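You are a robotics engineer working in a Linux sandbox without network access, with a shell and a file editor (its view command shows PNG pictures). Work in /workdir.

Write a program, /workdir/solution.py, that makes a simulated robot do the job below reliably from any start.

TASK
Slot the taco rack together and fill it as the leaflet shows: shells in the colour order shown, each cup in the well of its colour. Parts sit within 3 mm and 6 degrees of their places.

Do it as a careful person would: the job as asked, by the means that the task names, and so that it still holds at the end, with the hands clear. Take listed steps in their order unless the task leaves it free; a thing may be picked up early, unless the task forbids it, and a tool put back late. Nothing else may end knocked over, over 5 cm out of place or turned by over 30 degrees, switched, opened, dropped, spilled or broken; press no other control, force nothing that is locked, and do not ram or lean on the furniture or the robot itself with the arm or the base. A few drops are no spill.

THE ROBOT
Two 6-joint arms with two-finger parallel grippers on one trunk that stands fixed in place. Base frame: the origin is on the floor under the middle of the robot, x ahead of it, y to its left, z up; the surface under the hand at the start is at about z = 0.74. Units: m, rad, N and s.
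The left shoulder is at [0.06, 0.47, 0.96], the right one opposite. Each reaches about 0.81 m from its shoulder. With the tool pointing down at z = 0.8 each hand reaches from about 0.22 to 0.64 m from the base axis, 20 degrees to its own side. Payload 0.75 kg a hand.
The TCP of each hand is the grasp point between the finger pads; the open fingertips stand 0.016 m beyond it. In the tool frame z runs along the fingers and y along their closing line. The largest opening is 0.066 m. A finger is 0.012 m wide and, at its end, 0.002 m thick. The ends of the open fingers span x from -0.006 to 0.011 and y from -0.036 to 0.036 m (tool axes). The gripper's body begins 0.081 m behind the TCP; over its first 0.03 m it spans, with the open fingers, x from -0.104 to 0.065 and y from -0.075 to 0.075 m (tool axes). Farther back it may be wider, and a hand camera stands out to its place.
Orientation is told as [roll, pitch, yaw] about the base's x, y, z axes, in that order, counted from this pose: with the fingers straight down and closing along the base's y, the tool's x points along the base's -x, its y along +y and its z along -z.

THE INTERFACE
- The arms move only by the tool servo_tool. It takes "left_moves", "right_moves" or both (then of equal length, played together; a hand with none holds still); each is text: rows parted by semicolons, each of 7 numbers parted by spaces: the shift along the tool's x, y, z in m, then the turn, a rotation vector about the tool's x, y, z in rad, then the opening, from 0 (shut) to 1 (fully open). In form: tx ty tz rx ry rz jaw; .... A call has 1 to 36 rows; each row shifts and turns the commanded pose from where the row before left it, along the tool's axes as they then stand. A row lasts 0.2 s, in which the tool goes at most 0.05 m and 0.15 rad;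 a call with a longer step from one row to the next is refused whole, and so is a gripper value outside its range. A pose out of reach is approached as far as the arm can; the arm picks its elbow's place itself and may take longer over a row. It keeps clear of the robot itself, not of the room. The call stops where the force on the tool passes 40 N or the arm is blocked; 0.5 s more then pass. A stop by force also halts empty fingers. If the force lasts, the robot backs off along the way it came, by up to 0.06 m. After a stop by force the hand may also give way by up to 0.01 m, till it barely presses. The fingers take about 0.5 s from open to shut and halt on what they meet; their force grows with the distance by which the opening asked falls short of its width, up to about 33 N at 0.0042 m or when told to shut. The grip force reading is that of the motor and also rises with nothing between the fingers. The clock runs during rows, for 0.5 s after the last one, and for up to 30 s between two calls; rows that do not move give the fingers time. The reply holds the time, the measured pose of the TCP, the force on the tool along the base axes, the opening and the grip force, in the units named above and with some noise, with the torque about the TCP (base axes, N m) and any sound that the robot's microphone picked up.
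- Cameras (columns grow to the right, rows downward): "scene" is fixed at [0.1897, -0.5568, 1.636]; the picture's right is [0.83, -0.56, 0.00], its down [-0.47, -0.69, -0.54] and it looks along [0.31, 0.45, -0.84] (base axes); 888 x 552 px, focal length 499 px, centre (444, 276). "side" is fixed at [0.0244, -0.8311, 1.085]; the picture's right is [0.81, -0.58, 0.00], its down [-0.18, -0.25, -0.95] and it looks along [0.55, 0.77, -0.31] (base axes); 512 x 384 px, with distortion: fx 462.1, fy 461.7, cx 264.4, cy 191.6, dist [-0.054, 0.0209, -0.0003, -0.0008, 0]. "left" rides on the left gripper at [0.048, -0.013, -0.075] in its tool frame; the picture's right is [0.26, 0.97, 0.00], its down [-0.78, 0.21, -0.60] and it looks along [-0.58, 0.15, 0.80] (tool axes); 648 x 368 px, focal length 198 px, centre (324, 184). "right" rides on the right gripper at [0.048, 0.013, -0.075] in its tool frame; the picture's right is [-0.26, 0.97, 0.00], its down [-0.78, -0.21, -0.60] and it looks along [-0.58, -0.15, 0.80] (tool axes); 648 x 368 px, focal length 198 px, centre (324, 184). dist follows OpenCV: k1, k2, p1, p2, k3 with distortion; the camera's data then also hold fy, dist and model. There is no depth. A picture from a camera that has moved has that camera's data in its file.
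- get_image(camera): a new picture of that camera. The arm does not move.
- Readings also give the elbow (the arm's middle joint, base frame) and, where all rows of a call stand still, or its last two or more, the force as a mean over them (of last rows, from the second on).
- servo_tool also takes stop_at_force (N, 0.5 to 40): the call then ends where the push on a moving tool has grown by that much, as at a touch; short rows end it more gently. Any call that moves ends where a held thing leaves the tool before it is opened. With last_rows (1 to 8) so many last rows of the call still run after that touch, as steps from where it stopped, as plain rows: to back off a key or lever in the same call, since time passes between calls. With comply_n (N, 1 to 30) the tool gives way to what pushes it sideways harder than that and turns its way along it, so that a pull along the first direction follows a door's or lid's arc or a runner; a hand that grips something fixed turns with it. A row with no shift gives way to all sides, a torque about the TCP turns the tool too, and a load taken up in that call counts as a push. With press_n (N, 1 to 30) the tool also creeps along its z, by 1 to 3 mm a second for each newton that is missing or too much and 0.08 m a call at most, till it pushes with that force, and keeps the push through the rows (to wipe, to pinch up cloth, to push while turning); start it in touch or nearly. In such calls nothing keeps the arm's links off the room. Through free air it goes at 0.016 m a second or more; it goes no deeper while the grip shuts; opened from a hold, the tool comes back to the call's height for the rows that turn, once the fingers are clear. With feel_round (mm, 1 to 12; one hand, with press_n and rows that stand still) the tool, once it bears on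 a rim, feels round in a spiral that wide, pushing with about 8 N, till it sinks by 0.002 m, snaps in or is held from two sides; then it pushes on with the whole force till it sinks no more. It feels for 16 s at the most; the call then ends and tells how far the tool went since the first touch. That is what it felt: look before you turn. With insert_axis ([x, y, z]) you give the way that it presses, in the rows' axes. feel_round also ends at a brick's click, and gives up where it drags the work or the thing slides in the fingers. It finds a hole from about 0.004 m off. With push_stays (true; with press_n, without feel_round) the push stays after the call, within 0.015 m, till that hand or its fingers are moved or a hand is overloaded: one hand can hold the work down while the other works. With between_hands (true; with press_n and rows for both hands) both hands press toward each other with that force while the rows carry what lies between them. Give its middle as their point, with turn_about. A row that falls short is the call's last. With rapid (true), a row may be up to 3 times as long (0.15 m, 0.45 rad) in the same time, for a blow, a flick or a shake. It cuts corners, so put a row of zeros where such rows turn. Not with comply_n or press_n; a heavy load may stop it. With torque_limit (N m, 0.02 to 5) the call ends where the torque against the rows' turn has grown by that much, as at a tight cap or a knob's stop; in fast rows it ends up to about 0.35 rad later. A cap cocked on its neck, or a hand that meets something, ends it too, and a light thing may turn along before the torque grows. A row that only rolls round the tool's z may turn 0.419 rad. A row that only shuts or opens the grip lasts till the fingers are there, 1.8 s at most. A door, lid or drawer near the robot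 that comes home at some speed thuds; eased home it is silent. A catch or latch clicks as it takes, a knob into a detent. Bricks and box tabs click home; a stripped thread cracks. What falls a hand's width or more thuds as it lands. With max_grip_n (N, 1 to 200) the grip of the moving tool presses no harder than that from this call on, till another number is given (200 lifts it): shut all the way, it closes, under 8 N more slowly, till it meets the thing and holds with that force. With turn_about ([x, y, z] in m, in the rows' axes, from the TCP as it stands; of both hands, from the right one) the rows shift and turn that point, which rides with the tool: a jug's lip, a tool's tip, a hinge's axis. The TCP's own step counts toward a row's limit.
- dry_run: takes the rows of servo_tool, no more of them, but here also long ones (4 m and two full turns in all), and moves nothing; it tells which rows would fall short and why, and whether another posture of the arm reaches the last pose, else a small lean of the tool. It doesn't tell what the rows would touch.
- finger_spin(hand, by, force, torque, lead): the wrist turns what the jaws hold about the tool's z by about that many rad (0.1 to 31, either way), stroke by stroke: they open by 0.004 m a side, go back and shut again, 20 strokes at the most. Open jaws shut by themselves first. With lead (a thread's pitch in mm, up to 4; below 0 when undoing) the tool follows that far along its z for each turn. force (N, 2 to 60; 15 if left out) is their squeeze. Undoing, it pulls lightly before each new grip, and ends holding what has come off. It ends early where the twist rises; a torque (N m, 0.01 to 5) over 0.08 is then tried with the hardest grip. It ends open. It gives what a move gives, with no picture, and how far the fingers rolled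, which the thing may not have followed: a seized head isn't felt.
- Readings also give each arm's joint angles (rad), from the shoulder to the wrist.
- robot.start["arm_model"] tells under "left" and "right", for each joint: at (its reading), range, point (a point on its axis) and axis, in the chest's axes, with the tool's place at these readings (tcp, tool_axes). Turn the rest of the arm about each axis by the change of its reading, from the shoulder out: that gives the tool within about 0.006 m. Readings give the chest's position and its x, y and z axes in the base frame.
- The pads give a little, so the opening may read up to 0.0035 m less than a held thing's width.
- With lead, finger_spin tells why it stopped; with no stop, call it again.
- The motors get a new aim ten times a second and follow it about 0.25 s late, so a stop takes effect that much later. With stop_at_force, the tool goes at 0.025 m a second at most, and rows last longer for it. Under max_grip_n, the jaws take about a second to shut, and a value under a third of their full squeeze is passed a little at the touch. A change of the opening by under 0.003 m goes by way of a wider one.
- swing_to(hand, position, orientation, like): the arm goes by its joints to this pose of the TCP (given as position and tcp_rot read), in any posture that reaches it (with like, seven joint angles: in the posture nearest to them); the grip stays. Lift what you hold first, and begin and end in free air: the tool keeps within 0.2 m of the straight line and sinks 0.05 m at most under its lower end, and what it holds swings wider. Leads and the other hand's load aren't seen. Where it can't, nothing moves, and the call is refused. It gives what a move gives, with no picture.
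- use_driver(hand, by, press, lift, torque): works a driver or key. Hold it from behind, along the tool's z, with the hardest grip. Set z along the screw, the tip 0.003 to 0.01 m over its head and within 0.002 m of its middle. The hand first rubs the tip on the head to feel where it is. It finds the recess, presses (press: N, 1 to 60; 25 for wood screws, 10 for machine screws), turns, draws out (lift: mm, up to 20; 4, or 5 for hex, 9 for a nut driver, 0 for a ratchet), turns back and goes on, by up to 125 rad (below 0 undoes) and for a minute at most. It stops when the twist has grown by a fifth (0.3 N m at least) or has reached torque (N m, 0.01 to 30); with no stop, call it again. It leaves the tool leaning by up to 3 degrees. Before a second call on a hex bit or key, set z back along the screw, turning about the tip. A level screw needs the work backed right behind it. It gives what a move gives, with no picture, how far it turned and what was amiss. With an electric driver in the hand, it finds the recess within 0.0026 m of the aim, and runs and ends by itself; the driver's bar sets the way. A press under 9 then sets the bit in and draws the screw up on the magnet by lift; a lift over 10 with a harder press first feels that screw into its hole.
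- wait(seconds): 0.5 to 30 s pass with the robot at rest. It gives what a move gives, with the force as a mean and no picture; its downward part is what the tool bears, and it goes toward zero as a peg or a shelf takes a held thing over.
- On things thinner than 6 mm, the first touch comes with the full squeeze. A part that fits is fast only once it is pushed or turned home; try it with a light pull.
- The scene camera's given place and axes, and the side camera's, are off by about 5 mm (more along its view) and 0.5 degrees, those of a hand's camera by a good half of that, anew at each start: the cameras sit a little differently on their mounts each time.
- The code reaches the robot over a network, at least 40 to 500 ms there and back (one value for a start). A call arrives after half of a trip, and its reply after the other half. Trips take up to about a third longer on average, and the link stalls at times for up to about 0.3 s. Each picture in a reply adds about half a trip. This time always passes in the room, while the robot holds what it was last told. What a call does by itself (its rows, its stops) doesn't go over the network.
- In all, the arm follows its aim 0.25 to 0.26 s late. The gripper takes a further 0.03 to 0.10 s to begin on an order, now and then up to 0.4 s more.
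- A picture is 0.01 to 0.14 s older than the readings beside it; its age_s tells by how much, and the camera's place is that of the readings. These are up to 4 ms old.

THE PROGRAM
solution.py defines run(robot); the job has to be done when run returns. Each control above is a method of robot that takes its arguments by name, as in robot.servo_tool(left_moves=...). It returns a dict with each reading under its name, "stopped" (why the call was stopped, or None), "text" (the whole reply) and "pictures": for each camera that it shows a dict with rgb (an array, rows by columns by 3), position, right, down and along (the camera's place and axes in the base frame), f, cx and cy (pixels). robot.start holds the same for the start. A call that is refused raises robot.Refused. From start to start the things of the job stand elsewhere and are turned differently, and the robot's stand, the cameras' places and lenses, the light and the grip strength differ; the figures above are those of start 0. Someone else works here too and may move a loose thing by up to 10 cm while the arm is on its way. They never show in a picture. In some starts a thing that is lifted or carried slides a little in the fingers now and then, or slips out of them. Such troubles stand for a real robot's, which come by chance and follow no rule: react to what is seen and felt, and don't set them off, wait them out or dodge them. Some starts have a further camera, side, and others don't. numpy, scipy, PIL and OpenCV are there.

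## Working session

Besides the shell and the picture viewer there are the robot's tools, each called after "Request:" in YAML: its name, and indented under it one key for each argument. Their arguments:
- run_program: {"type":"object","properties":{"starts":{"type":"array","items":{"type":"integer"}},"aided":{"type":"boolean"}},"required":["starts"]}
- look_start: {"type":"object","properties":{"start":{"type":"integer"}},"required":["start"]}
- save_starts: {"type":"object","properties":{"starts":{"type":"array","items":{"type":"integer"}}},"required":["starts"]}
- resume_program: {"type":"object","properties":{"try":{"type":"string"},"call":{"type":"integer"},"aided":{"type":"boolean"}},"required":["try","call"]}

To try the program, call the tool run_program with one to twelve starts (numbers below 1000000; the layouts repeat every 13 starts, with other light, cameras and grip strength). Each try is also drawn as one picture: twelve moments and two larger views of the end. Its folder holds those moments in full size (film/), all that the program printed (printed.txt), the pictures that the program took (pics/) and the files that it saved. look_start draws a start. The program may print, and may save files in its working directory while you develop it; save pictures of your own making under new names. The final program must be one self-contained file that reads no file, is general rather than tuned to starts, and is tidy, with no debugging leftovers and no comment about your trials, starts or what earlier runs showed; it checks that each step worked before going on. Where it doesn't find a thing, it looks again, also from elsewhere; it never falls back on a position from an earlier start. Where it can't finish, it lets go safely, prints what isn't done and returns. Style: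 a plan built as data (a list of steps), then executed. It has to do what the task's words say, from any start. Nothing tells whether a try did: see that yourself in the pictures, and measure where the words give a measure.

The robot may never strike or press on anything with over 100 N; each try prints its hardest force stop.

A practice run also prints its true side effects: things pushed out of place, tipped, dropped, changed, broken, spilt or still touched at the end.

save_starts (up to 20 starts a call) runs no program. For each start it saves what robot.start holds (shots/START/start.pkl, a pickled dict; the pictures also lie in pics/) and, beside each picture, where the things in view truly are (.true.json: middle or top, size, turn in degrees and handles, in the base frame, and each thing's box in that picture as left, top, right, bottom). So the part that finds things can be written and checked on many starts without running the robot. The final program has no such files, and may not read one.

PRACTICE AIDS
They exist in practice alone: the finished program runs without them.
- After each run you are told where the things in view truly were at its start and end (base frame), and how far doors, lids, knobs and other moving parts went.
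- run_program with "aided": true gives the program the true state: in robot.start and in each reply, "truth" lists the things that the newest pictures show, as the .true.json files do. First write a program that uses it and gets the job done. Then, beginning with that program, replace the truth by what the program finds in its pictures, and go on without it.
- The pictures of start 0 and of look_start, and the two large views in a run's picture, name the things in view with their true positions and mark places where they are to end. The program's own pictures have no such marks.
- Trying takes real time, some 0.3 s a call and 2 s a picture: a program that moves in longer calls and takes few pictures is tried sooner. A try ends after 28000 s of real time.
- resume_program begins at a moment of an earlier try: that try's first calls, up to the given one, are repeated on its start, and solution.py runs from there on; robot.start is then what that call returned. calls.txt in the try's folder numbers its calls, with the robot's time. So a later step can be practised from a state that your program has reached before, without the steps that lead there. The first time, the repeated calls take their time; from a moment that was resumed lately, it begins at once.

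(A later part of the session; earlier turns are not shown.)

```bash
cd /workdir/dev; cat src/d_vision.py
```

```text
# ---------------------------------------------------------------- pictures

TABLE_COLOUR = np.array([1.2, 1.0, 0.69])
# hue, its tolerance in degrees, and the saturations at which a tone begins and is certain
TONES = {'red': (0, 14, 0.15, 0.3), 'green': (115, 50, 0.1, 0.25), 'teal': (180, 30, 0.15, 0.3),
         'purple': (268, 45, 0.1, 0.22), 'yellow': (42, 10, 0.55, 0.68), 'orange': (17, 10, 0.6, 0.72),
         'wood': (21, 9, 0.1, 0.2)}


def ramp(value, low, high):
    return np.clip((value - low) / (high - low), 0, 1)


def lookup(image, pixels):
    """The image's values at pixel positions of any array shape."""
    grid = (pixels - 0.5).astype(np.float32).reshape(len(pixels), -1, 2)
    values = cv2.remap(image, grid, None, cv2.INTER_LINEAR, borderMode=cv2.BORDER_REPLICATE)
    return values.reshape(pixels.shape[:-1] + image.shape[2:])


def camera_pose(data):
    axes = np.array([data['right'], data['down'], data['along']]).T
    u, _, v = np.linalg.svd(axes)
    return frame(data['position'], u @ v)


class Picture:
    """One camera picture, white-balanced, with the camera's pose and what may hide things in it."""

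    def __init__(self, data, pose, gain=(1, 1, 1), blockers=()):
        rgb = np.asarray(data['rgb'])
        self.f, self.centre = data['f'], np.array([data['cx'], data['cy']])
        if 'dist' in data:
            lens = [np.array([[self.f, 0, data['cx']], [0, fy, data['cy']], [0, 0, 1]])
                    for fy in (data.get('fy', self.f), self.f)]
            rgb = cv2.undistort(rgb, lens[0], np.asarray(data['dist'], float), None, lens[1])
        self.pose, self.blockers = pose, list(blockers)
        self.size = np.array(rgb.shape[1::-1])
        self.rgb = rgb.astype(np.float32) * np.float32(gain) / 255
        self.maps = {}

    def project(self, points):
        local = carry(inverse(self.pose), points)
        return self.centre + self.f * local[..., :2] / np.maximum(local[..., 2:], 0.01)

    def rays(self, pixels):
        return unit(np.c_[(pixels - self.centre) / self.f, np.ones(len(pixels))]) @ self.pose[:3, :3].T

    def on_level(self, pixels, height):
        rays, eye = self.rays(np.atleast_2d(pixels)), self.pose[:3, 3]
        return eye + rays * (height - eye[2]) / np.minimum(rays[:, 2:], -1e-3)

    def shows(self, points, others=(), margin=4):
        pixels = self.project(points)
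        inside = ((pixels > margin) & (pixels < self.size - margin)).all(1)
        inside &= (points - self.pose[:3, 3]) @ self.pose[:3, 2] > 0.02
        inside[inside] = ~hidden(self.pose[:3, 3], points[inside], self.blockers + list(others))
        return inside

    def table_gain(self):
        """The white balance that gives the table top its known colour."""
        spots = np.array([(x, y, TABLE) for x in np.arange(0.22, 0.62, 0.01) for y in np.arange(-0.5, 0.45, 0.01)])
        colours = lookup(self.rgb, self.project(spots[self.shows(spots)]))
        colours = colours[(colours[:, 0] > 1.2 * colours[:, 2]) & (colours[:, 1] > 0.2) & (colours.max(1) < 0.97)]
        if len(colours) < 50:
            return np.ones(3)
        return TABLE_COLOUR / np.median(colours / colours[:, 1:2], 0)

    def tone(self, name, blur=0):
        """How much each pixel is of the named colour, from 0 to 1."""
        if (name, blur) not in self.maps:
            self.maps[name, blur] = cv2.GaussianBlur(self.tone(name), (0, 0), blur) if blur else self.classify(name)
        return self.maps[name, blur]

    def classify(self, name):
        if 'hsv' not in self.maps:
            self.maps['hsv'] = cv2.split(cv2.cvtColor(cv2.GaussianBlur(self.rgb, (0, 0), 0.7), cv2.COLOR_RGB2HSV))
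        hue, saturation, value = self.maps['hsv']
        if name == 'dark':
            around = cv2.morphologyEx(value, cv2.MORPH_CLOSE, np.ones((17, 17)))
            return ramp(1 - value / (around + 0.01), 0.15, 0.45)
        if name == 'grey':
            warmth = (self.rgb[..., 0] - self.rgb[..., 2]) / (self.rgb.sum(2) + 0.1)
            return ramp(abs(warmth), 0.11, 0.06) * ramp(value, 0.7, 0.5)
        middle, tolerance, faint, full = TONES[name]
        return (ramp(abs(wrap(hue - middle, 360)), 1.3 * tolerance, 0.7 * tolerance)
                * ramp(saturation, faint, full) * ramp(saturation * value, 0.02, 0.045)).astype(np.float32)


# ---------------------------------------------------------------- fitting shapes to pictures

Marks = namedtuple('Marks', 'point along out tone outline')
Fit = namedtuple('Fit', 'pose support count spread')


def visible_marks(picture, parts, pose, others=(), pitch=3.0):
    """The marks of a rigid group of parts, (shape, place in the group), that the picture should show."""
    bodies = [(shape, pose @ place) for shape, place in parts]
    found = []
    for (shape, place), (_, body) in zip(parts, bodies):
        sight = carry(inverse(body), picture.pose[:3, 3]) - shape.point
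        left, right = (sight * shape.left).sum(1) > 0, (sight * shape.right).sum(1) > 0
        index = np.flatnonzero((left != right) | (left & shape.crease))
        points = carry(body, shape.point[index])
        lengths = np.linalg.norm(picture.project(carry(body, shape.point[index] + shape.along[index]))
                                 - picture.project(points), axis=1)
        keep = np.diff(np.floor(np.cumsum(np.minimum(lengths / pitch, 1))), prepend=0) > 0
        keep[keep] = picture.shows(points[keep], bodies + list(others))
        index = index[keep]
        found.append((carry(place, shape.point[index]), unit(shape.along[index]) @ place[:3, :3].T,
                      shape.out[index] @ place[:3, :3].T, shape.tone[index],
                      (left != right)[index] | shape.painted[index]))
    return Marks(*(np.concatenate(column) for column in zip(*found)))


def cast(picture, marks, pose):
    """Where the marks fall in the picture, and their outward normals there."""
    pixels = picture.project(carry(pose, marks.point))
    along = unit(picture.project(carry(pose, marks.point + 0.2 * MM * marks.along)) - pixels)
    normals = along[:, ::-1] * [1, -1]
    out = picture.project(carry(pose, marks.point + 0.2 * MM * marks.out)) - pixels
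    return pixels, normals * np.where((normals * out).sum(1, keepdims=True) < 0, -1, 1)


def contrast(picture, marks, pixels, normals, reach):
    """How much more each outline mark has its colour just inside than just outside; pixels may hold many guesses."""
    scores = np.zeros(pixels.shape[:-1])
    for name in set(marks.tone[marks.outline]):
        chosen = marks.outline & (marks.tone == name)
        image, at, step = picture.tone(name, reach * 0.6), pixels[..., chosen, :], normals[chosen] * reach
        inner, outer = lookup(image, at - step), lookup(image, at + step)
        scores[..., chosen] = inner - outer if name != 'dark' else lookup(image, at) - lookup(image, at + 3 * step)
    return scores * ((pixels > 0) & (pixels < picture.size)).all(-1)


def search(picture, parts, pose, slack, others=(), rng=None, reaches=(6, 5, 4, 3, 2, 2, 1.5, 1.5)):
    """A rough fit by colour: guesses drawn within the slack close in on the best outline."""
    rng = rng or np.random.default_rng(0)
    mean, spread = np.zeros(slack.shape[1]), np.eye(slack.shape[1])
    for reach in reaches:
        here = nudged(pose, slack @ mean)
        marks = visible_marks(picture, parts, here, others, pitch=6.0)
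        if marks.outline.sum() < 5:
            return here
        guesses = mean + rng.standard_normal((500, len(mean))) @ spread.T
        steps = guesses @ slack.T
        offsets = marks.point @ pose[:3, :3].T
        angles = np.linalg.norm(steps[:, 3:], axis=1)[:, None, None] + 1e-9
        axes = steps[:, None, 3:] / angles
        swing = np.cross(axes, offsets)
        points = offsets + np.sin(angles) * swing + (1 - np.cos(angles)) * np.cross(axes, swing)
        pixels = picture.project(points + pose[:3, 3] + steps[:, None, :3])
        scores = contrast(picture, marks, pixels, cast(picture, marks, here)[1], reach).sum(1) / marks.outline.sum()
        best = guesses[np.argsort(0.004 * (guesses ** 2).sum(1) - scores)[:25]]
        mean = best[:10].mean(0)
        spread = np.linalg.cholesky(np.cov(best.T) * 1.2 + 0.15 * spread @ spread.T)
    return nudged(pose, slack @ mean)


def edge_offsets(picture, marks, pixels, normals, reach):
    """How far along its normal each mark's edge lies in the picture, and how clear it is."""
    offsets = np.arange(-reach - 2, reach + 2.1, 0.5)
    line = pixels[:, None] + normals[:, None] * offsets[:, None]
    across = normals[:, None, ::-1] * [1, -1]
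    colour = sum(lookup(picture.rgb, line + across * k) for k in (-1, 0, 1)) / 3
    slope = colour[:, 2:] - colour[:, :-2]
    grey = slope.mean(2)
    strength = np.sqrt(grey ** 2 + 3 * ((slope - grey[..., None]) ** 2).sum(2))
    strength /= colour.mean((1, 2))[:, None] + 0.1
    favour = np.ones_like(strength)
    for name in set(marks.tone[marks.outline]):
        chosen = marks.outline & (marks.tone == name)
        tone = lookup(picture.tone(name), line[chosen])
        drop = np.pad(tone[:, :-6] - tone[:, 6:], ((0, 0), (2, 2)), 'edge')
        favour[chosen] = (0.3 + ramp(drop, -0.1, 0.6)) * ((grey[chosen] > 0) if name == 'dark' else drop > -0.2)
    peaks = (strength[:, 1:-1] >= strength[:, :-2]) & (strength[:, 1:-1] > strength[:, 2:])
    score = (np.sqrt(strength) * favour)[:, 1:-1] * peaks * np.exp(-0.5 * (offsets[2:-2] / reach) ** 2)
    rows, best = np.arange(len(pixels)), score.argmax(1) + 1
    before, peak, after = (strength[rows, best + k] for k in (-1, 0, 1))
    shift = np.clip(0.25 * (before - after) / np.minimum(before - 2 * peak + after, -1e-6), -0.3, 0.3)
    return offsets[best + 1] + shift, ramp(peak, 0.015, 0.08) * np.minimum(favour[rows, best], 1) * peaks[rows, best - 1]


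def edge_terms(picture, marks, pose, reach):
    """For each mark: how a step of the pose moves it across its edge, its offset from it, and its weight."""
    pixels, normals = cast(picture, marks, pose)
    offsets, weights = edge_offsets(picture, marks, pixels, normals, reach)
    points = carry(pose, marks.point)
    depths = (points - picture.pose[:3, 3]) @ picture.pose[:3, 2]
    pull = np.c_[normals * picture.f, -(normals * (pixels - picture.centre)).sum(1)] / depths[:, None]
    pull = pull @ picture.pose[:3, :3].T
    return np.c_[pull, np.cross(points - pose[:3, 3], pull)], offsets, weights * np.where(marks.outline, 1, 0.3)


def refine(picture, parts, prior, slack, start=None, others=(), reaches=(5, 4, 3, 2, 2, 1.5)):
    """A fine fit to the picture's edges; the prior pose may be off by the columns of slack."""
    pose = prior if start is None else start
    u, sizes, _ = np.linalg.svd(slack, full_matrices=False)
    stiffness = u @ np.diag(1 / (sizes ** 2 + 1e-10)) @ u.T + 1e10 * (np.eye(6) - u @ u.T)
    for reach in reaches:
        marks = visible_marks(picture, parts, pose, others)
        if len(marks.point) < 8:
            return Fit(pose, 0.0, 0, slack @ slack.T)
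        slopes, offsets, weights = edge_terms(picture, marks, pose, reach)
        step, scale = np.zeros(6), max(0.5, reach / 3)
        for _ in range(4):
            trust = weights / (1 + ((offsets - slopes @ step) / scale) ** 2) ** 2
            normal = (slopes.T * trust) @ slopes + stiffness
            step = np.linalg.solve(normal, slopes.T @ (trust * offsets) + stiffness @ gap(pose, prior))
        pose = nudged(pose, step)
    agrees = ((abs(offsets - slopes @ step) < 1.0) & (weights > 0.2))[marks.outline]
    return Fit(pose, float(agrees.mean()) if len(agrees) else 0.0, int(agrees.sum()), np.linalg.inv(normal))
```

```bash
cd /workdir/dev; cat src/e_arm.py
```

```text
# ---------------------------------------------------------------- the arms

SHOULDERS = {'left': np.array([0.06, 0.47, 0.96]), 'right': np.array([0.06, -0.47, 0.96])}
UPPER_ARM, FOREARM, HAND, CRANK = 0.30585, 0.300, 0.1997, 0.1962
JOINT_LOW = np.array([-2.9, -1.7, 0.1, -2.9, 0.15, -2.85])
JOINT_HIGH = np.array([2.9, 1.2, 3.0, 2.9, 2.12, 2.85])
REACH = 0.588
OPEN = 0.066
DOWN = np.diag([-1.0, 1.0, -1.0])
PLAY = np.array([3, 11, 8, 5, 5.5, 3.5]) * 1e-3
OFFSET_SIZES = np.array([0.02, 0.015, 0.015, 0.04, 0.04, 0.08])


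class Trouble(Exception):
    """Something did not go as it should."""


def about_y(angle):
    c, s = np.cos(angle), np.sin(angle)
    return np.array([[c, 0, s], [0, 1, 0], [-s, 0, c]])


def about_z(angle):
    c, s = np.cos(angle), np.sin(angle)
    return np.array([[c, -s, 0], [s, c, 0], [0, 0, 1]])


def tool_at(side, q):
    upper, fore = (about_z(q[0]) @ about_y(q[1] + bend) for bend in (CRANK, q[2]))
    hand = fore @ about_z(q[3]) @ about_y(q[4]) @ about_z(q[5])
    return frame(SHOULDERS[side] + UPPER_ARM * upper[:, 2] + FOREARM * fore[:, 2] + HAND * hand[:, 2], hand)


def wrist_of(side, tool):
    return tool[:3, 3] - HAND * tool[:3, 2] - SHOULDERS[side]


def joints_for(side, tool):
    wrist = wrist_of(side, tool)
    bend = np.arccos(np.clip((wrist @ wrist - UPPER_ARM ** 2 - FOREARM ** 2) / (2 * UPPER_ARM * FOREARM), -1, 1))
    swing = np.arctan2(wrist[1], wrist[0])
    lift = (np.arctan2(np.hypot(wrist[0], wrist[1]), wrist[2]) - CRANK
            - np.arctan2(FOREARM * np.sin(bend), UPPER_ARM + FOREARM * np.cos(bend)))
    hand = (about_z(swing) @ about_y(lift + bend + CRANK)).T @ tool[:3, :3]
    return np.array([swing, lift, bend + CRANK, np.arctan2(hand[1, 2], hand[0, 2]),
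                     np.arccos(np.clip(hand[2, 2], -1, 1)), np.arctan2(hand[2, 1], -hand[2, 0])])


def reachable(side, tool, reach=REACH):
    if norm(wrist_of(side, tool)) > reach:
        return False
    joints = joints_for(side, tool)
    return bool(((joints > JOINT_LOW) & (joints < JOINT_HIGH)).all())


def pointing(position, heading, tilt=0.0):
    """A tool pose with the camera behind it, looking along the heading, and the fingers tilted that way."""
    return frame(position, about_z(heading) @ about_y(-tilt) @ DOWN)


def twist_and_lean(side, tool):
    """The tool's turn about the vertical, counted round from the arm's bearing, and its lean within that."""
    rotation = tool[:3, :3] @ DOWN
    wrist = wrist_of(side, tool)
    bearing = np.arctan2(wrist[1], wrist[0])
    twist = bearing + wrap(np.arctan2(rotation[1, 0] - rotation[0, 1], rotation[0, 0] + rotation[1, 1]) - bearing)
    return np.r_[twist, turn_of(about_z(-twist) @ rotation)]


def shares(count):
    """Shares of a way that start and end gently."""
    return (1 - np.cos(np.pi * np.arange(1, count + 1) / count)) / 2


def line(start, end, pace=0.02):
    """Poses on the straight way between two, with at most about pace metres from one to the next."""
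    step = gap(start, end)
    count = int(np.ceil(1.5 * max(norm(step[:3]), 0.3 * norm(step[3:]), 1e-6) / pace))
    return [nudged(start, step * share) for share in shares(count)]


def route(side, start, end, pace=0.03):
    """Poses on a way that stays within reach and unwinds the wrist; what is upright at both ends stays so."""
    ends = np.array([np.r_[(wrist_of(side, tool) + SHOULDERS[side])[:2], tool[2, 3], twist_and_lean(side, tool)]
                     for tool in (start, end)])
    step = ends[1] - ends[0]
    length = max(norm(step[:3]), norm(end[:3, 3] - start[:3, 3]), 0.3 * norm(step[3:]), 1e-6)
    poses = []
    for share in shares(int(np.ceil(1.5 * length / pace))):
        x, y, z, twist, *lean = ends[0] + step * share
        rotation = about_z(twist) @ turn(lean) @ DOWN
        poses.append(frame((x + HAND * rotation[0, 2], y + HAND * rotation[1, 2], z), rotation))
    return poses


def drawn_mount(side):
    s = 1 if side == 'left' else -1
    return camera_pose({'position': (0.0482, -0.0126 * s, -0.0745), 'right': (0.2560 * s, 0.9667, 0),
                        'down': (-0.7757, 0.2053 * s, -0.5968), 'along': (-0.5769, 0.1528 * s, 0.8024)})


class Arm:
    """One arm with its camera. Poses are true ones: the offsets of the joints' readings are allowed for."""

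    def __init__(self, robot, side):
        self.robot, self.side = robot, side
        self.offsets, self.sag, self.play = np.zeros(6), np.zeros(6), PLAY.copy()
        self.mount, self.gain, self.jaw = drawn_mount(side), None, 1.0
        self.read(robot.start)
        self.aim = self.reading
        self.goal = self.tool

    def read(self, reply):
        roll, pitch, yaw = reply[self.side + '_tcp_rot']
        self.reading = frame(reply[self.side + '_position'], about_z(yaw) @ about_y(pitch) @ turn(X * roll) @ DOWN)
        self.joints = joints_for(self.side, self.reading)
        self.width, self.force = reply[self.side + '_width'], np.array(reply[self.side + '_force'])

    @property
    def tool(self):
        return tool_at(self.side, self.joints + self.offsets)

    def send(self, aims):
        """Command the poses, one a row, and take the readings after them."""
        rows, last = [], self.aim
        for aim in aims:
            step = gap(last, aim)
            count = int(np.ceil(max(norm(step[:3]) / 0.048, norm(step[3:]) / 0.145, 1e-9)))
            for _ in range(count):
                local = (step.reshape(2, 3) @ last[:3, :3]).ravel() / count
                last = nudged(last, step / count)
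                rows.append((' '.join(f'{value:.6f}' for value in (*local, self.jaw)), last))
        for first in range(0, len(rows), 36):
            texts, poses = zip(*rows[first:first + 36])
            reply = self.robot.servo_tool(**{self.side + '_moves': ';'.join(texts)})
            self.read(reply)
            self.aim = poses[-1]
            if reply['stopped'] or 'out of reach' in reply['text']:
                self.aim, self.goal = self.reading, self.tool
                raise Trouble(f'the {self.side} arm stopped: {reply["stopped"] or "out of reach"}')

    def follow(self, poses, learn=True):
        """Go through the poses, leading each joint by its friction; in free air, learn that friction too."""
        passed, way, aims = self.joints, np.zeros(6), []
        for pose in poses:
            if not reachable(self.side, pose, REACH + 0.008):
                raise Trouble(f'the {self.side} arm cannot reach there')
            wanted = joints_for(self.side, pose) - self.offsets
            moves = abs(wanted - passed) > 0.7e-3
            way, passed = np.where(moves, np.sign(wanted - passed), way), np.where(moves, wanted, passed)
            aims.append(wanted + self.sag + way * self.play)
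        aims += [aims[-1], aims[-1], wanted + self.sag]
        self.goal = poses[-1]
        self.send([tool_at(self.side, aim) for aim in aims])
        if learn:
            error = np.clip(wanted - self.joints, -0.012, 0.012)
            self.sag = np.clip(self.sag + 0.55 * error * abs(way), -0.04, 0.04)
            self.play = np.clip(self.play + 0.25 * error * way, PLAY / 3, PLAY * 2.5)

    def settle(self, pose, tolerance=1 * MM, tries=4):
        """Creep up on a pose in free air till the fingers are within the tolerance of it."""
        for _ in range(tries):
            miss = gap(self.tool, pose)
            if max(norm(miss[:3]), 0.1 * norm(miss[3:])) < tolerance:
                break
            self.follow([pose])
        self.goal = pose

    def shift(self, pose, pace=0.02, learn=True):
        self.follow(line(self.goal, pose, pace), learn)

    def travel(self, pose, pace=0.03):
        self.follow(route(self.side, self.goal, pose, pace))

    def set_jaws(self, width):
        self.jaw = float(np.clip(width / OPEN, 0, 1))
        self.send([self.aim] * 3)

    def look(self):
        data = self.robot.get_image(camera=self.side)['pictures'][self.side]
        camera, fingers = self.tool @ self.mount, pair(FINGERS, self.width, self.tool)
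        if self.gain is None:
            self.gain = Picture(data, camera, blockers=fingers).table_gain()
        return Picture(data, camera, self.gain, fingers)


def find_mount(side, pictures, widths):
    """Where a camera truly sits on its hand, from the fingers in its pictures; also the share of edges that agree."""
    drawn_at, rng, fits = drawn_mount(side), np.random.default_rng(0), []
    for picture in pictures:
        picture.pose, picture.blockers = drawn_at, []
    wide = freedom(np.eye(4), drawn_at, [2.5 * MM] * 3 + [0.25 * DEG] * 3)
    for attempt in range(16):
        picture, edges = pictures[attempt % len(pictures)], pair(FINGER_EDGES, widths[attempt % len(pictures)])
        if attempt < 2:
            rough = search(picture, edges, np.eye(4), wide, rng=rng, reaches=(8, 7, 6, 5, 4, 3, 2, 2))
        else:
            rough = search(picture, edges, nudged(np.eye(4), wide @ rng.standard_normal(6)), wide / 2, rng=rng)
        pose, slack, supports = np.eye(4), wide, []
        for picture, width in zip(pictures, widths):
            fit = refine(picture, pair(FINGER_EDGES, width), pose, slack, rough)
            pose, rough, slack = fit.pose, fit.pose, np.linalg.cholesky(fit.spread)
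            supports.append(fit.support)
        fits.append((inverse(pose) @ drawn_at, np.mean(supports)))
        if fits[-1][1] > 0.8:
            break
    return max(fits, key=lambda fit: fit[1])


def find_offsets(sightings, board):
    """The offsets of both arms' joint readings, the board's pose, and the misfit of each sighting of it.

    A sighting holds the side, the joint readings and the board's pose in the tool frame.
    """
    def unpack(values):
        offsets = dict(zip(SHOULDERS, values[:12].reshape(2, 6) * OFFSET_SIZES))
        return offsets, nudged(board, np.r_[values[12:14] * 12 * MM, 0, 0, 0, values[14] * 2 * DEG])

    def misfits(values):
        offsets, pose = unpack(values)
        return np.array([gap(tool_at(side, joints + offsets[side]), pose @ inverse(seen))
                         for side, joints, seen in sightings]) / ([0.6 * MM] * 3 + [0.2 * DEG] * 3)

    values = least_squares(lambda v: np.r_[misfits(v).ravel(), v], np.zeros(15), loss='soft_l1').x
    return (*unpack(values), np.sqrt((misfits(values) ** 2).mean(1)))
```

```bash
cd /workdir/dev; cat hook.py e_common.py e1.py lib.py replay.py t9.py
```

```text
# ---------------------------------------------------------------- development harness
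import pickle, time, traceback
np.set_printoptions(linewidth=220, suppress=True, precision=2)
LOG = []
NOTES = []
CALLS = [0]


def note(*a):
    NOTES.append('[%d] ' % CALLS[0] + ' '.join(('%.3f' % x) if isinstance(x, float) else str(x) for x in a))


class Spy:
    def __init__(s, robot):
        s.robot, s.start, s.Refused = robot, robot.start, robot.Refused
        LOG.append(('start', {}, robot.start))

    def __getattr__(s, name):
        def call(**k):
            r = getattr(s.robot, name)(**k)
            CALLS[0] += 1
            LOG.append((name, k, r))
            return r
        return call


def tpose(t):
    y = t['yaw'] * DEG + (np.pi / 2 if t['name'] in ('cross foot', 'taco shell', 'slotted holder') else 0)
    return flat(t['centre'][0], t['centre'][1], t['foot_top_z'][0], y)


def true_poses(r, name):
    return [tpose(t) for t in r['truth'] if t['name'] == name]


def show(step):
    return 'mm %s deg %s' % (step[:3] * 1e3, step[3:] / DEG)


def run(robot):
    t = time.time()
    try:
        main(Spy(robot))
    except Exception:
        note(traceback.format_exc())
        print(traceback.format_exc()[-700:])
    note('wall %.0f cpu %.0f' % (time.time() - t, time.process_time()))
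    print(NOTES[-1])
    pickle.dump(LOG, open('log.pkl', 'wb'))
    open('notes.txt', 'w').write('\n'.join(NOTES) + '\n')


def park(arm):
    s = 1 if arm.side == 'left' else -1
    arm.travel(pointing((0.22, 0.42 * s, 1.0), 0))

I4 = np.eye(4)

def calibrate(arms, board):
    sightings = []
    for arm in arms.values():
        s = 1 if arm.side == 'left' else -1
        arm.travel(pointing((0.26, 0.33 * s, 0.90), -s * 0.9))
        pictures, widths = [], []
        for w in (0.033, OPEN):
            arm.set_jaws(w); pictures.append(arm.look()); widths.append(arm.width)
        arm.mount, sup = find_mount(arm.side, pictures, widths)
        note('mount', sup, show(gap(drawn_mount(arm.side), arm.mount)))
        ends = sorted((carry(board, (x, 0, 0.018)) for x in (-0.11, 0.11)), key=lambda p: norm(p - SHOULDERS[arm.side]))
        for share, dist, tilt, side, twist in ((0.2, .2, 40, 0, 0), (0, .14, 15, -15, 35), (0.1, .16, 30, 15, -35), (0.7, .2, 45, 10, 25), (0.5, .15, 35, -15, -25)):
            p = ends[0] + (ends[1] - ends[0]) * share
            d = p - SHOULDERS[arm.side]
            for more in range(0, 40, 3):
                T = pointing(p, np.arctan2(d[1], d[0]), (tilt + more) * DEG) @ frame((0, 0, 0), turn(X * side * DEG) @ about_z(twist * DEG)) @ frame((-0.02, 0, -dist))
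                T[2, 3] = max(T[2, 3], 0.87)
                if reachable(arm.side, T, 0.57): break
            arm.travel(T)
            note('view err', show(gap(T, arm.tool)), arm.sag * 1e3, arm.play * 1e3)
            pic = arm.look()
            sl = freedom(board, arm.tool, [.008] * 3 + [3 * DEG] * 3)
            f = refine(pic, [(BOARD, I4)], board, sl, search(pic, [(BOARD, I4)], board, sl))
            note('view', f.support, f.count)
            if f.support > 0.6: sightings.append((arm.side, arm.joints, inverse(arm.tool) @ f.pose))
        park(arm)
    offsets, board2, mis = find_offsets(sightings, board)
    note('offsets', offsets['left'] * 1e3, offsets['right'] * 1e3, mis, show(gap(board, board2)))
    for arm in arms.values():
        arm.offsets = offsets[arm.side]; arm.goal = arm.tool
    return board2

def wobble(pose, arm, k=1):
    return freedom(pose, arm.tool, [0.7 * MM * k] * 3 + [0.25 * DEG * k] * 3)

def loc(arm, pic, shape, pose, sizes, others=(), rough=True):
    sl = np.c_[freedom(pose, pose, sizes), wobble(pose, arm)]
    st = search(pic, [(shape, I4)], pose, sl, others) if rough else None
    f = refine(pic, [(shape, I4)], pose, sl, st, others)
    note('  loc sup', f.support, f.count, show(gap(I4, inverse(pose) @ f.pose)))
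    return f

def inhand(arm, pic, shape, held, tag=''):
    pose = arm.tool @ held
    pivot = frame(carry(arm.tool, (0.003, 0, 0.012)), pose[:3, :3])
    sl = freedom(pose, pivot, [3 * MM, 0.3 * MM, 3 * MM, 2 * DEG, 3 * DEG, 0.7 * DEG])
    f = refine(pic, [(shape, I4)], pose, sl, search(pic, [(shape, I4)], pose, sl))
    note('  hand', tag, f.support, f.count, show(gap(I4, inverse(pose) @ f.pose)))
    return inverse(arm.tool) @ f.pose

def main(robot):
    arms = {s: Arm(robot, s) for s in SHOULDERS}
    L, R = arms['left'], arms['right']
    for a in arms.values(): park(a)
    tr = robot.get_image(camera='scene')
    board = calibrate(arms, true_poses(tr, 'taco board')[0])
    H = true_poses(tr, 'slotted holder')[0]
    feet = sorted(true_poses(tr, 'cross foot'), key=lambda p: p[1, 3]); rails = sorted(true_poses(tr, 'notched rail'), key=lambda p: p[1, 3])
    stock = [(FOOT, p) for p in feet] + [(RAIL, p) for p in rails]
    places = [flat(SLOTS[0], 0, 0.008, -np.pi / 2), flat(SLOTS[1], 0, 0.008, -np.pi / 2), flat(-0.036, -0.0305, 0.018, 0), flat(-0.036, 0.0305, 0.018, 0)]
    done = []
    for k, tilt in enumerate((0, 35, 20, 20)):
        shape, pose = stock[k]; others = stock[k + 1:] + [(HOLDER, H)]
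        if pose[0, 0] < 0: pose = pose @ flat(0, 0, 0, np.pi)
        grip = pointing((0, 0, 0.026), 0, tilt * DEG) @ frame((-0.003, 0, -0.0145))
        L.set_jaws(0.034)
        L.travel(raised(pose @ grip, 0.09)); L.shift(raised(pose @ grip, 0.045))
        pose = loc(L, L.look(), shape, pose, [4 * MM, 3 * MM, .5 * MM, 1 * DEG, .3 * DEG, 1.5 * DEG], others).pose
        L.shift(pose @ grip); L.settle(pose @ grip)
        note('at grip', show(gap(pose @ grip, L.tool)))
        pose = loc(L, L.look(), shape, pose, [1 * MM, 1 * MM, .5 * MM, 1 * DEG, .3 * DEG, .5 * DEG], others, False).pose
        L.settle(pose @ grip, 0.7 * MM)
        note('at grip', show(gap(pose @ grip, L.tool)))
        held = inverse(L.tool) @ pose
        L.set_jaws(0); note('shut', L.width, show(gap(pose @ grip, L.tool)))
        L.shift(raised(L.goal, 0.03), 0.008, False); L.shift(raised(L.goal, 0.07))
        held = inhand(L, L.look(), shape, held, 'lifted')
        if k in (0, 2):
            showat = flat(0.33, 0.03, 0.88, 0)
            L.travel(showat @ inverse(held))
            for dx in ((0,) if k == 0 else (-0.07, 0, 0.07)):
                R.travel(pointing((0.33 + dx, -0.03, 0.90), np.pi / 2, 65 * DEG))
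                note('face-on', k); R.look()
            park(R)
        target = board @ places[k]
        L.travel(raised(target @ inverse(held), 0.09))
        hover = 0.016 if k < 2 else 0.037
        L.shift(raised(target @ inverse(held), hover + .004))
        for i in range(2):
            pic = L.look(); held = inhand(L, pic, shape, held)
            board = loc(L, pic, BOARD, board, [3 * MM, 3 * MM, 0, 0, 0, 1 * DEG], [(shape, L.tool @ held)] + [(s, board @ p) for s, p in done], i == 0).pose
            target = board @ places[k]
            goal = raised(target @ inverse(held), hover)
            for j in range(5):
                L.follow([goal]); e = gap(I4, inverse(target) @ L.tool @ held)
                note('  settle', show(e), 'dq', (joints_for('left', goal) - L.offsets - L.joints) * 1e3, L.sag * 1e3, L.play * 1e3)
                if abs(e[1]) < .3 * MM and abs(e[0]) < .5 * MM and abs(e[5]) < .15 * DEG: break
        for h in np.arange(hover - 0.004, -0.0061, -0.003):
            L.follow([raised(target @ inverse(held), h + .0015), raised(target @ inverse(held), h)], False)
            note('down', h * 1e3, show(gap(I4, inverse(target) @ L.tool @ held)), L.force)
        pic = L.look(); held2 = inhand(L, pic, shape, held, 'pressed')
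        for dx, dy in ((0, 1), (0, -1), (1.5, 0), (-1.5, 0), (0, 2), (0, -2), (0, 0)):
            e = gap(I4, inverse(target) @ L.tool @ held)
            if e[2] < 0.002: break
            L.follow(line(L.goal, raised(target @ frame((dx * MM, dy * MM, 0)) @ inverse(held), min(0, e[2] - .006)), .001), False)
            note('wiggle', dx, dy, show(gap(I4, inverse(target) @ L.tool @ held)), L.force)
        pic = L.look(); held2 = inhand(L, pic, shape, held, 'end')
        L.goal = L.tool; L.follow([L.goal], False)
        L.set_jaws(0.025); L.shift(raised(L.goal, 0.05)); L.set_jaws(OPEN)
        pic = L.look()
        board = loc(L, pic, BOARD, board, [3 * MM, 3 * MM, 0, 0, 0, 1 * DEG], [(shape, target)] + [(s, board @ p) for s, p in done]).pose
        loc(L, pic, shape, board @ places[k], [2 * MM, 2 * MM, 5 * MM, 2 * DEG, 2 * DEG, 1 * DEG], [(s, board @ p) for s, p in done] + [(BOARD, board)])
        note([(t['name'], t['centre'], t['yaw'], t['tilt']) for t in LOG[-1][2]['truth'] if t['name'] in ('cross foot', 'notched rail', 'taco board')])
        done.append((shape, places[k]))
        L.shift(raised(L.goal, 0.04))
    park(L)
import glob,pickle,sys,time,json
sys.path.insert(0,'/workdir/dev')
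for _f in sorted(glob.glob('/workdir/dev/src/*.py')): exec(compile(open(_f).read(),_f,'exec'))
from mont import mont
np.set_printoptions(linewidth=220,suppress=True,precision=2)
from scipy.spatial.transform import Rotation as Rot
def rpy(a): return Rot.from_euler('xyz',a).as_matrix()@np.diag([-1.,1,-1])
def overlay(pic,groups,k=2,crop=None,others=()):
    im=(np.clip(pic.rgb[...,::-1],0,1)**0.8*255).astype(np.uint8)
    im=cv2.resize(im,None,fx=k,fy=k,interpolation=cv2.INTER_CUBIC)
    for parts,pose,col in groups:
        m=visible_marks(pic,parts,pose,others)
        if len(m.point)==0: continue
        px,n=cast(pic,m,pose)
        for p,o in zip(px,m.outline): cv2.circle(im,(int((p[0]*k-.5)*16),int((p[1]*k-.5)*16)),12 if o else 8,col if o else (255,255,0),-1,cv2.LINE_AA,4)
    if crop is not None: im=im[int(crop[1]*k):int(crop[3]*k),int(crop[0]*k):int(crop[2]*k)]
    return im
def mount_of(start,h):
    m=start['arm_model'][h]; u,_,v=np.linalg.svd(np.array(m['tool_axes']).T)
    return inverse(frame(start[h+'_position'],u@v))@camera_pose(start['pictures'][h])
def fingers(tool,w): return [(FINGERS[s],tool@frame((0,s*w/2,0))) for s in(1,-1)]
def tpose(t):
    n=t['name']; y=t['yaw']*DEG+(np.pi/2 if n in('cross foot','taco shell','slotted holder') else 0)
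    return flat(t['centre'][0],t['centre'][1],t['foot_top_z'][0],y)
I4=np.eye(4)
def vpic(v): return Picture(v['data'],v['cam'],v['gain'],pair(FINGERS,v['width'],v['tool']))
from scipy.spatial import cKDTree
def shapefit(make,x0,views,psig,iters=(4,3,2,2,1.5,1.5),sig=2.0):
    """views: list of [pic,prior,slack,others,pose]"""
    x=np.array(x0,float); n=len(x)
    for reach in iters:
        sh=make(x); pert=[make(x+0.1*e) for e in np.eye(n)]; H=np.eye(n)/sig**2; g=(np.array(x0)-x)/sig**2; sup=[]
        for v in views:
            pic,prior,sl,others,pose=v
            f=refine(pic,[(sh,I4)],prior,sl,pose,others,(reach,reach)); v[4]=pose=f.pose; sup.append(f.support)
            m=visible_marks(pic,[(sh,I4)],pose,others,1.5)
            if len(m.point)<8: continue
            A,o,w=edge_terms(pic,m,pose,reach); w=w/(1+(o/max(.6,reach/2.5))**2)**2
            J=[]
            for p in pert:
                k=cKDTree(np.c_[p.point,p.out*.002]).query(np.c_[m.point,m.out*.002])[1]; d=p.point[k]-m.point; t=unit(p.along[k]); d-=t*(d*t).sum(1,keepdims=True)
                J.append(((d@pose[:3,:3].T)*A[:,:3]).sum(1)/0.1)
            J=np.array(J).T; B=A@sl; K=np.linalg.inv((B.T*w)@B+np.eye(sl.shape[1])); C=(J.T*w)@B
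            u=np.linalg.lstsq(sl,gap(pose,prior),rcond=None)[0]
            H+=(J.T*w)@J-C@K@C.T; g+=J.T@(w*o)-C@K@(B.T@(w*o)+u)
        x=x+np.linalg.solve(H,g); print(reach,x.round(2),'sup %.2f'%np.mean(sup))
    print('sd',np.sqrt(np.diag(np.linalg.inv(H))))
    return x
import pickle,sys,os
class Fake:
    class Refused(Exception): pass
    def __init__(s,log): s.log=log; s.i=0; s.start=log[0][2]
    def __getattr__(s,name):
        def call(**k):
            s.i+=1
            if s.i>=len(s.log): raise SystemExit('log ended')
            if s.log[s.i][0]!=name: raise SystemExit(f'diverged at {s.i}: {name} vs {s.log[s.i][0]}')
            return s.log[s.i][2]
        return call
def load(run,src=None):
    G={'__name__':'sol'}; f=src or f'/workdir/runs/{run}/solution.py'
    exec(compile(open(f).read(),f,'exec'),G)
    return G,Fake(pickle.load(open(f'/workdir/runs/{run}/log.pkl','rb')))
exec(open('/workdir/dev/lib.py').read())
D=pickle.load(open('dev/v7.pkl','rb'))
def foot(x):
    c0,c1,a,b,d,m,mz=x
    return plate([(50-c0,0),(50,c0),(50,42-c1),(50-c1,42),(a+m,42),(a,42-mz),(a,d),(b,d),(b,42-mz),(b-m,42)],'orange')
def rail(x):
    a,b,d,m,mz,c1,fl,w0,w1,cm,cz=x
    o=[(a-m,0),(a,mz),(a,d),(b,d),(b,mz),(b+m,0),(127,0),(127,44-c1),(127-c1,44)]
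    for c in(75,25): o+=[(c+w1+cm,44),(c+w1,44-cz),(c+w0,fl),(c-w0,fl),(c-w1,44-cz),(c-w1-cm,44)]
    return plate(o,'teal')
ims=[]
for name,mk,x0 in(('FOOT',foot,[2,4,33.5,27.5,22,2,3]),('RAIL',rail,[110,116,16,2,3,4,14,12,16,2.5,3])):
    views=[]
    for run,V in D.items():
        pr=None
        for v in V:
            for n,prior,pose,s in v['fits']:
                if n in('FOOT','RAIL'): last=(n,inverse(v['tool'])@prior)
                if n==name and v['width']>0.02:
                    others=[]
                    views.append([vpic(v),pose,freedom(pose,pose,[2*MM,1*MM,.5*MM,1*DEG,.3*DEG,1*DEG]),[(Shape(prism(oblong(.08,.03),-.006,.016)),pose)] if v['width']<0.05 else [(Shape(prism(oblong(.3,.1),-.01,.007 if n=='FOOT' else 0)),pose)],pose])
            if v['side']=='right' and v['i']>40 and last[0]==name:
                p=v['ltool']@last[1]; sl=freedom(p,p,[3*MM,1.5*MM,3*MM,2*DEG,3*DEG,1*DEG]); pic=vpic(v); ot=pair(FINGERS,v['lwidth'],v['ltool'])
                views.insert(0,[pic,p,sl,ot,search(pic,[(mk(x0),I4)],p,sl,ot)])
    x=shapefit(mk,x0,views,0)
    for v in views[:3]: ims.append(overlay(v[0],[([(mk(x),I4)],v[4],(0,255,0))],3,(170,40,470,240),v[3]))
mont(ims,'dev/v/a.png',2,1)
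```

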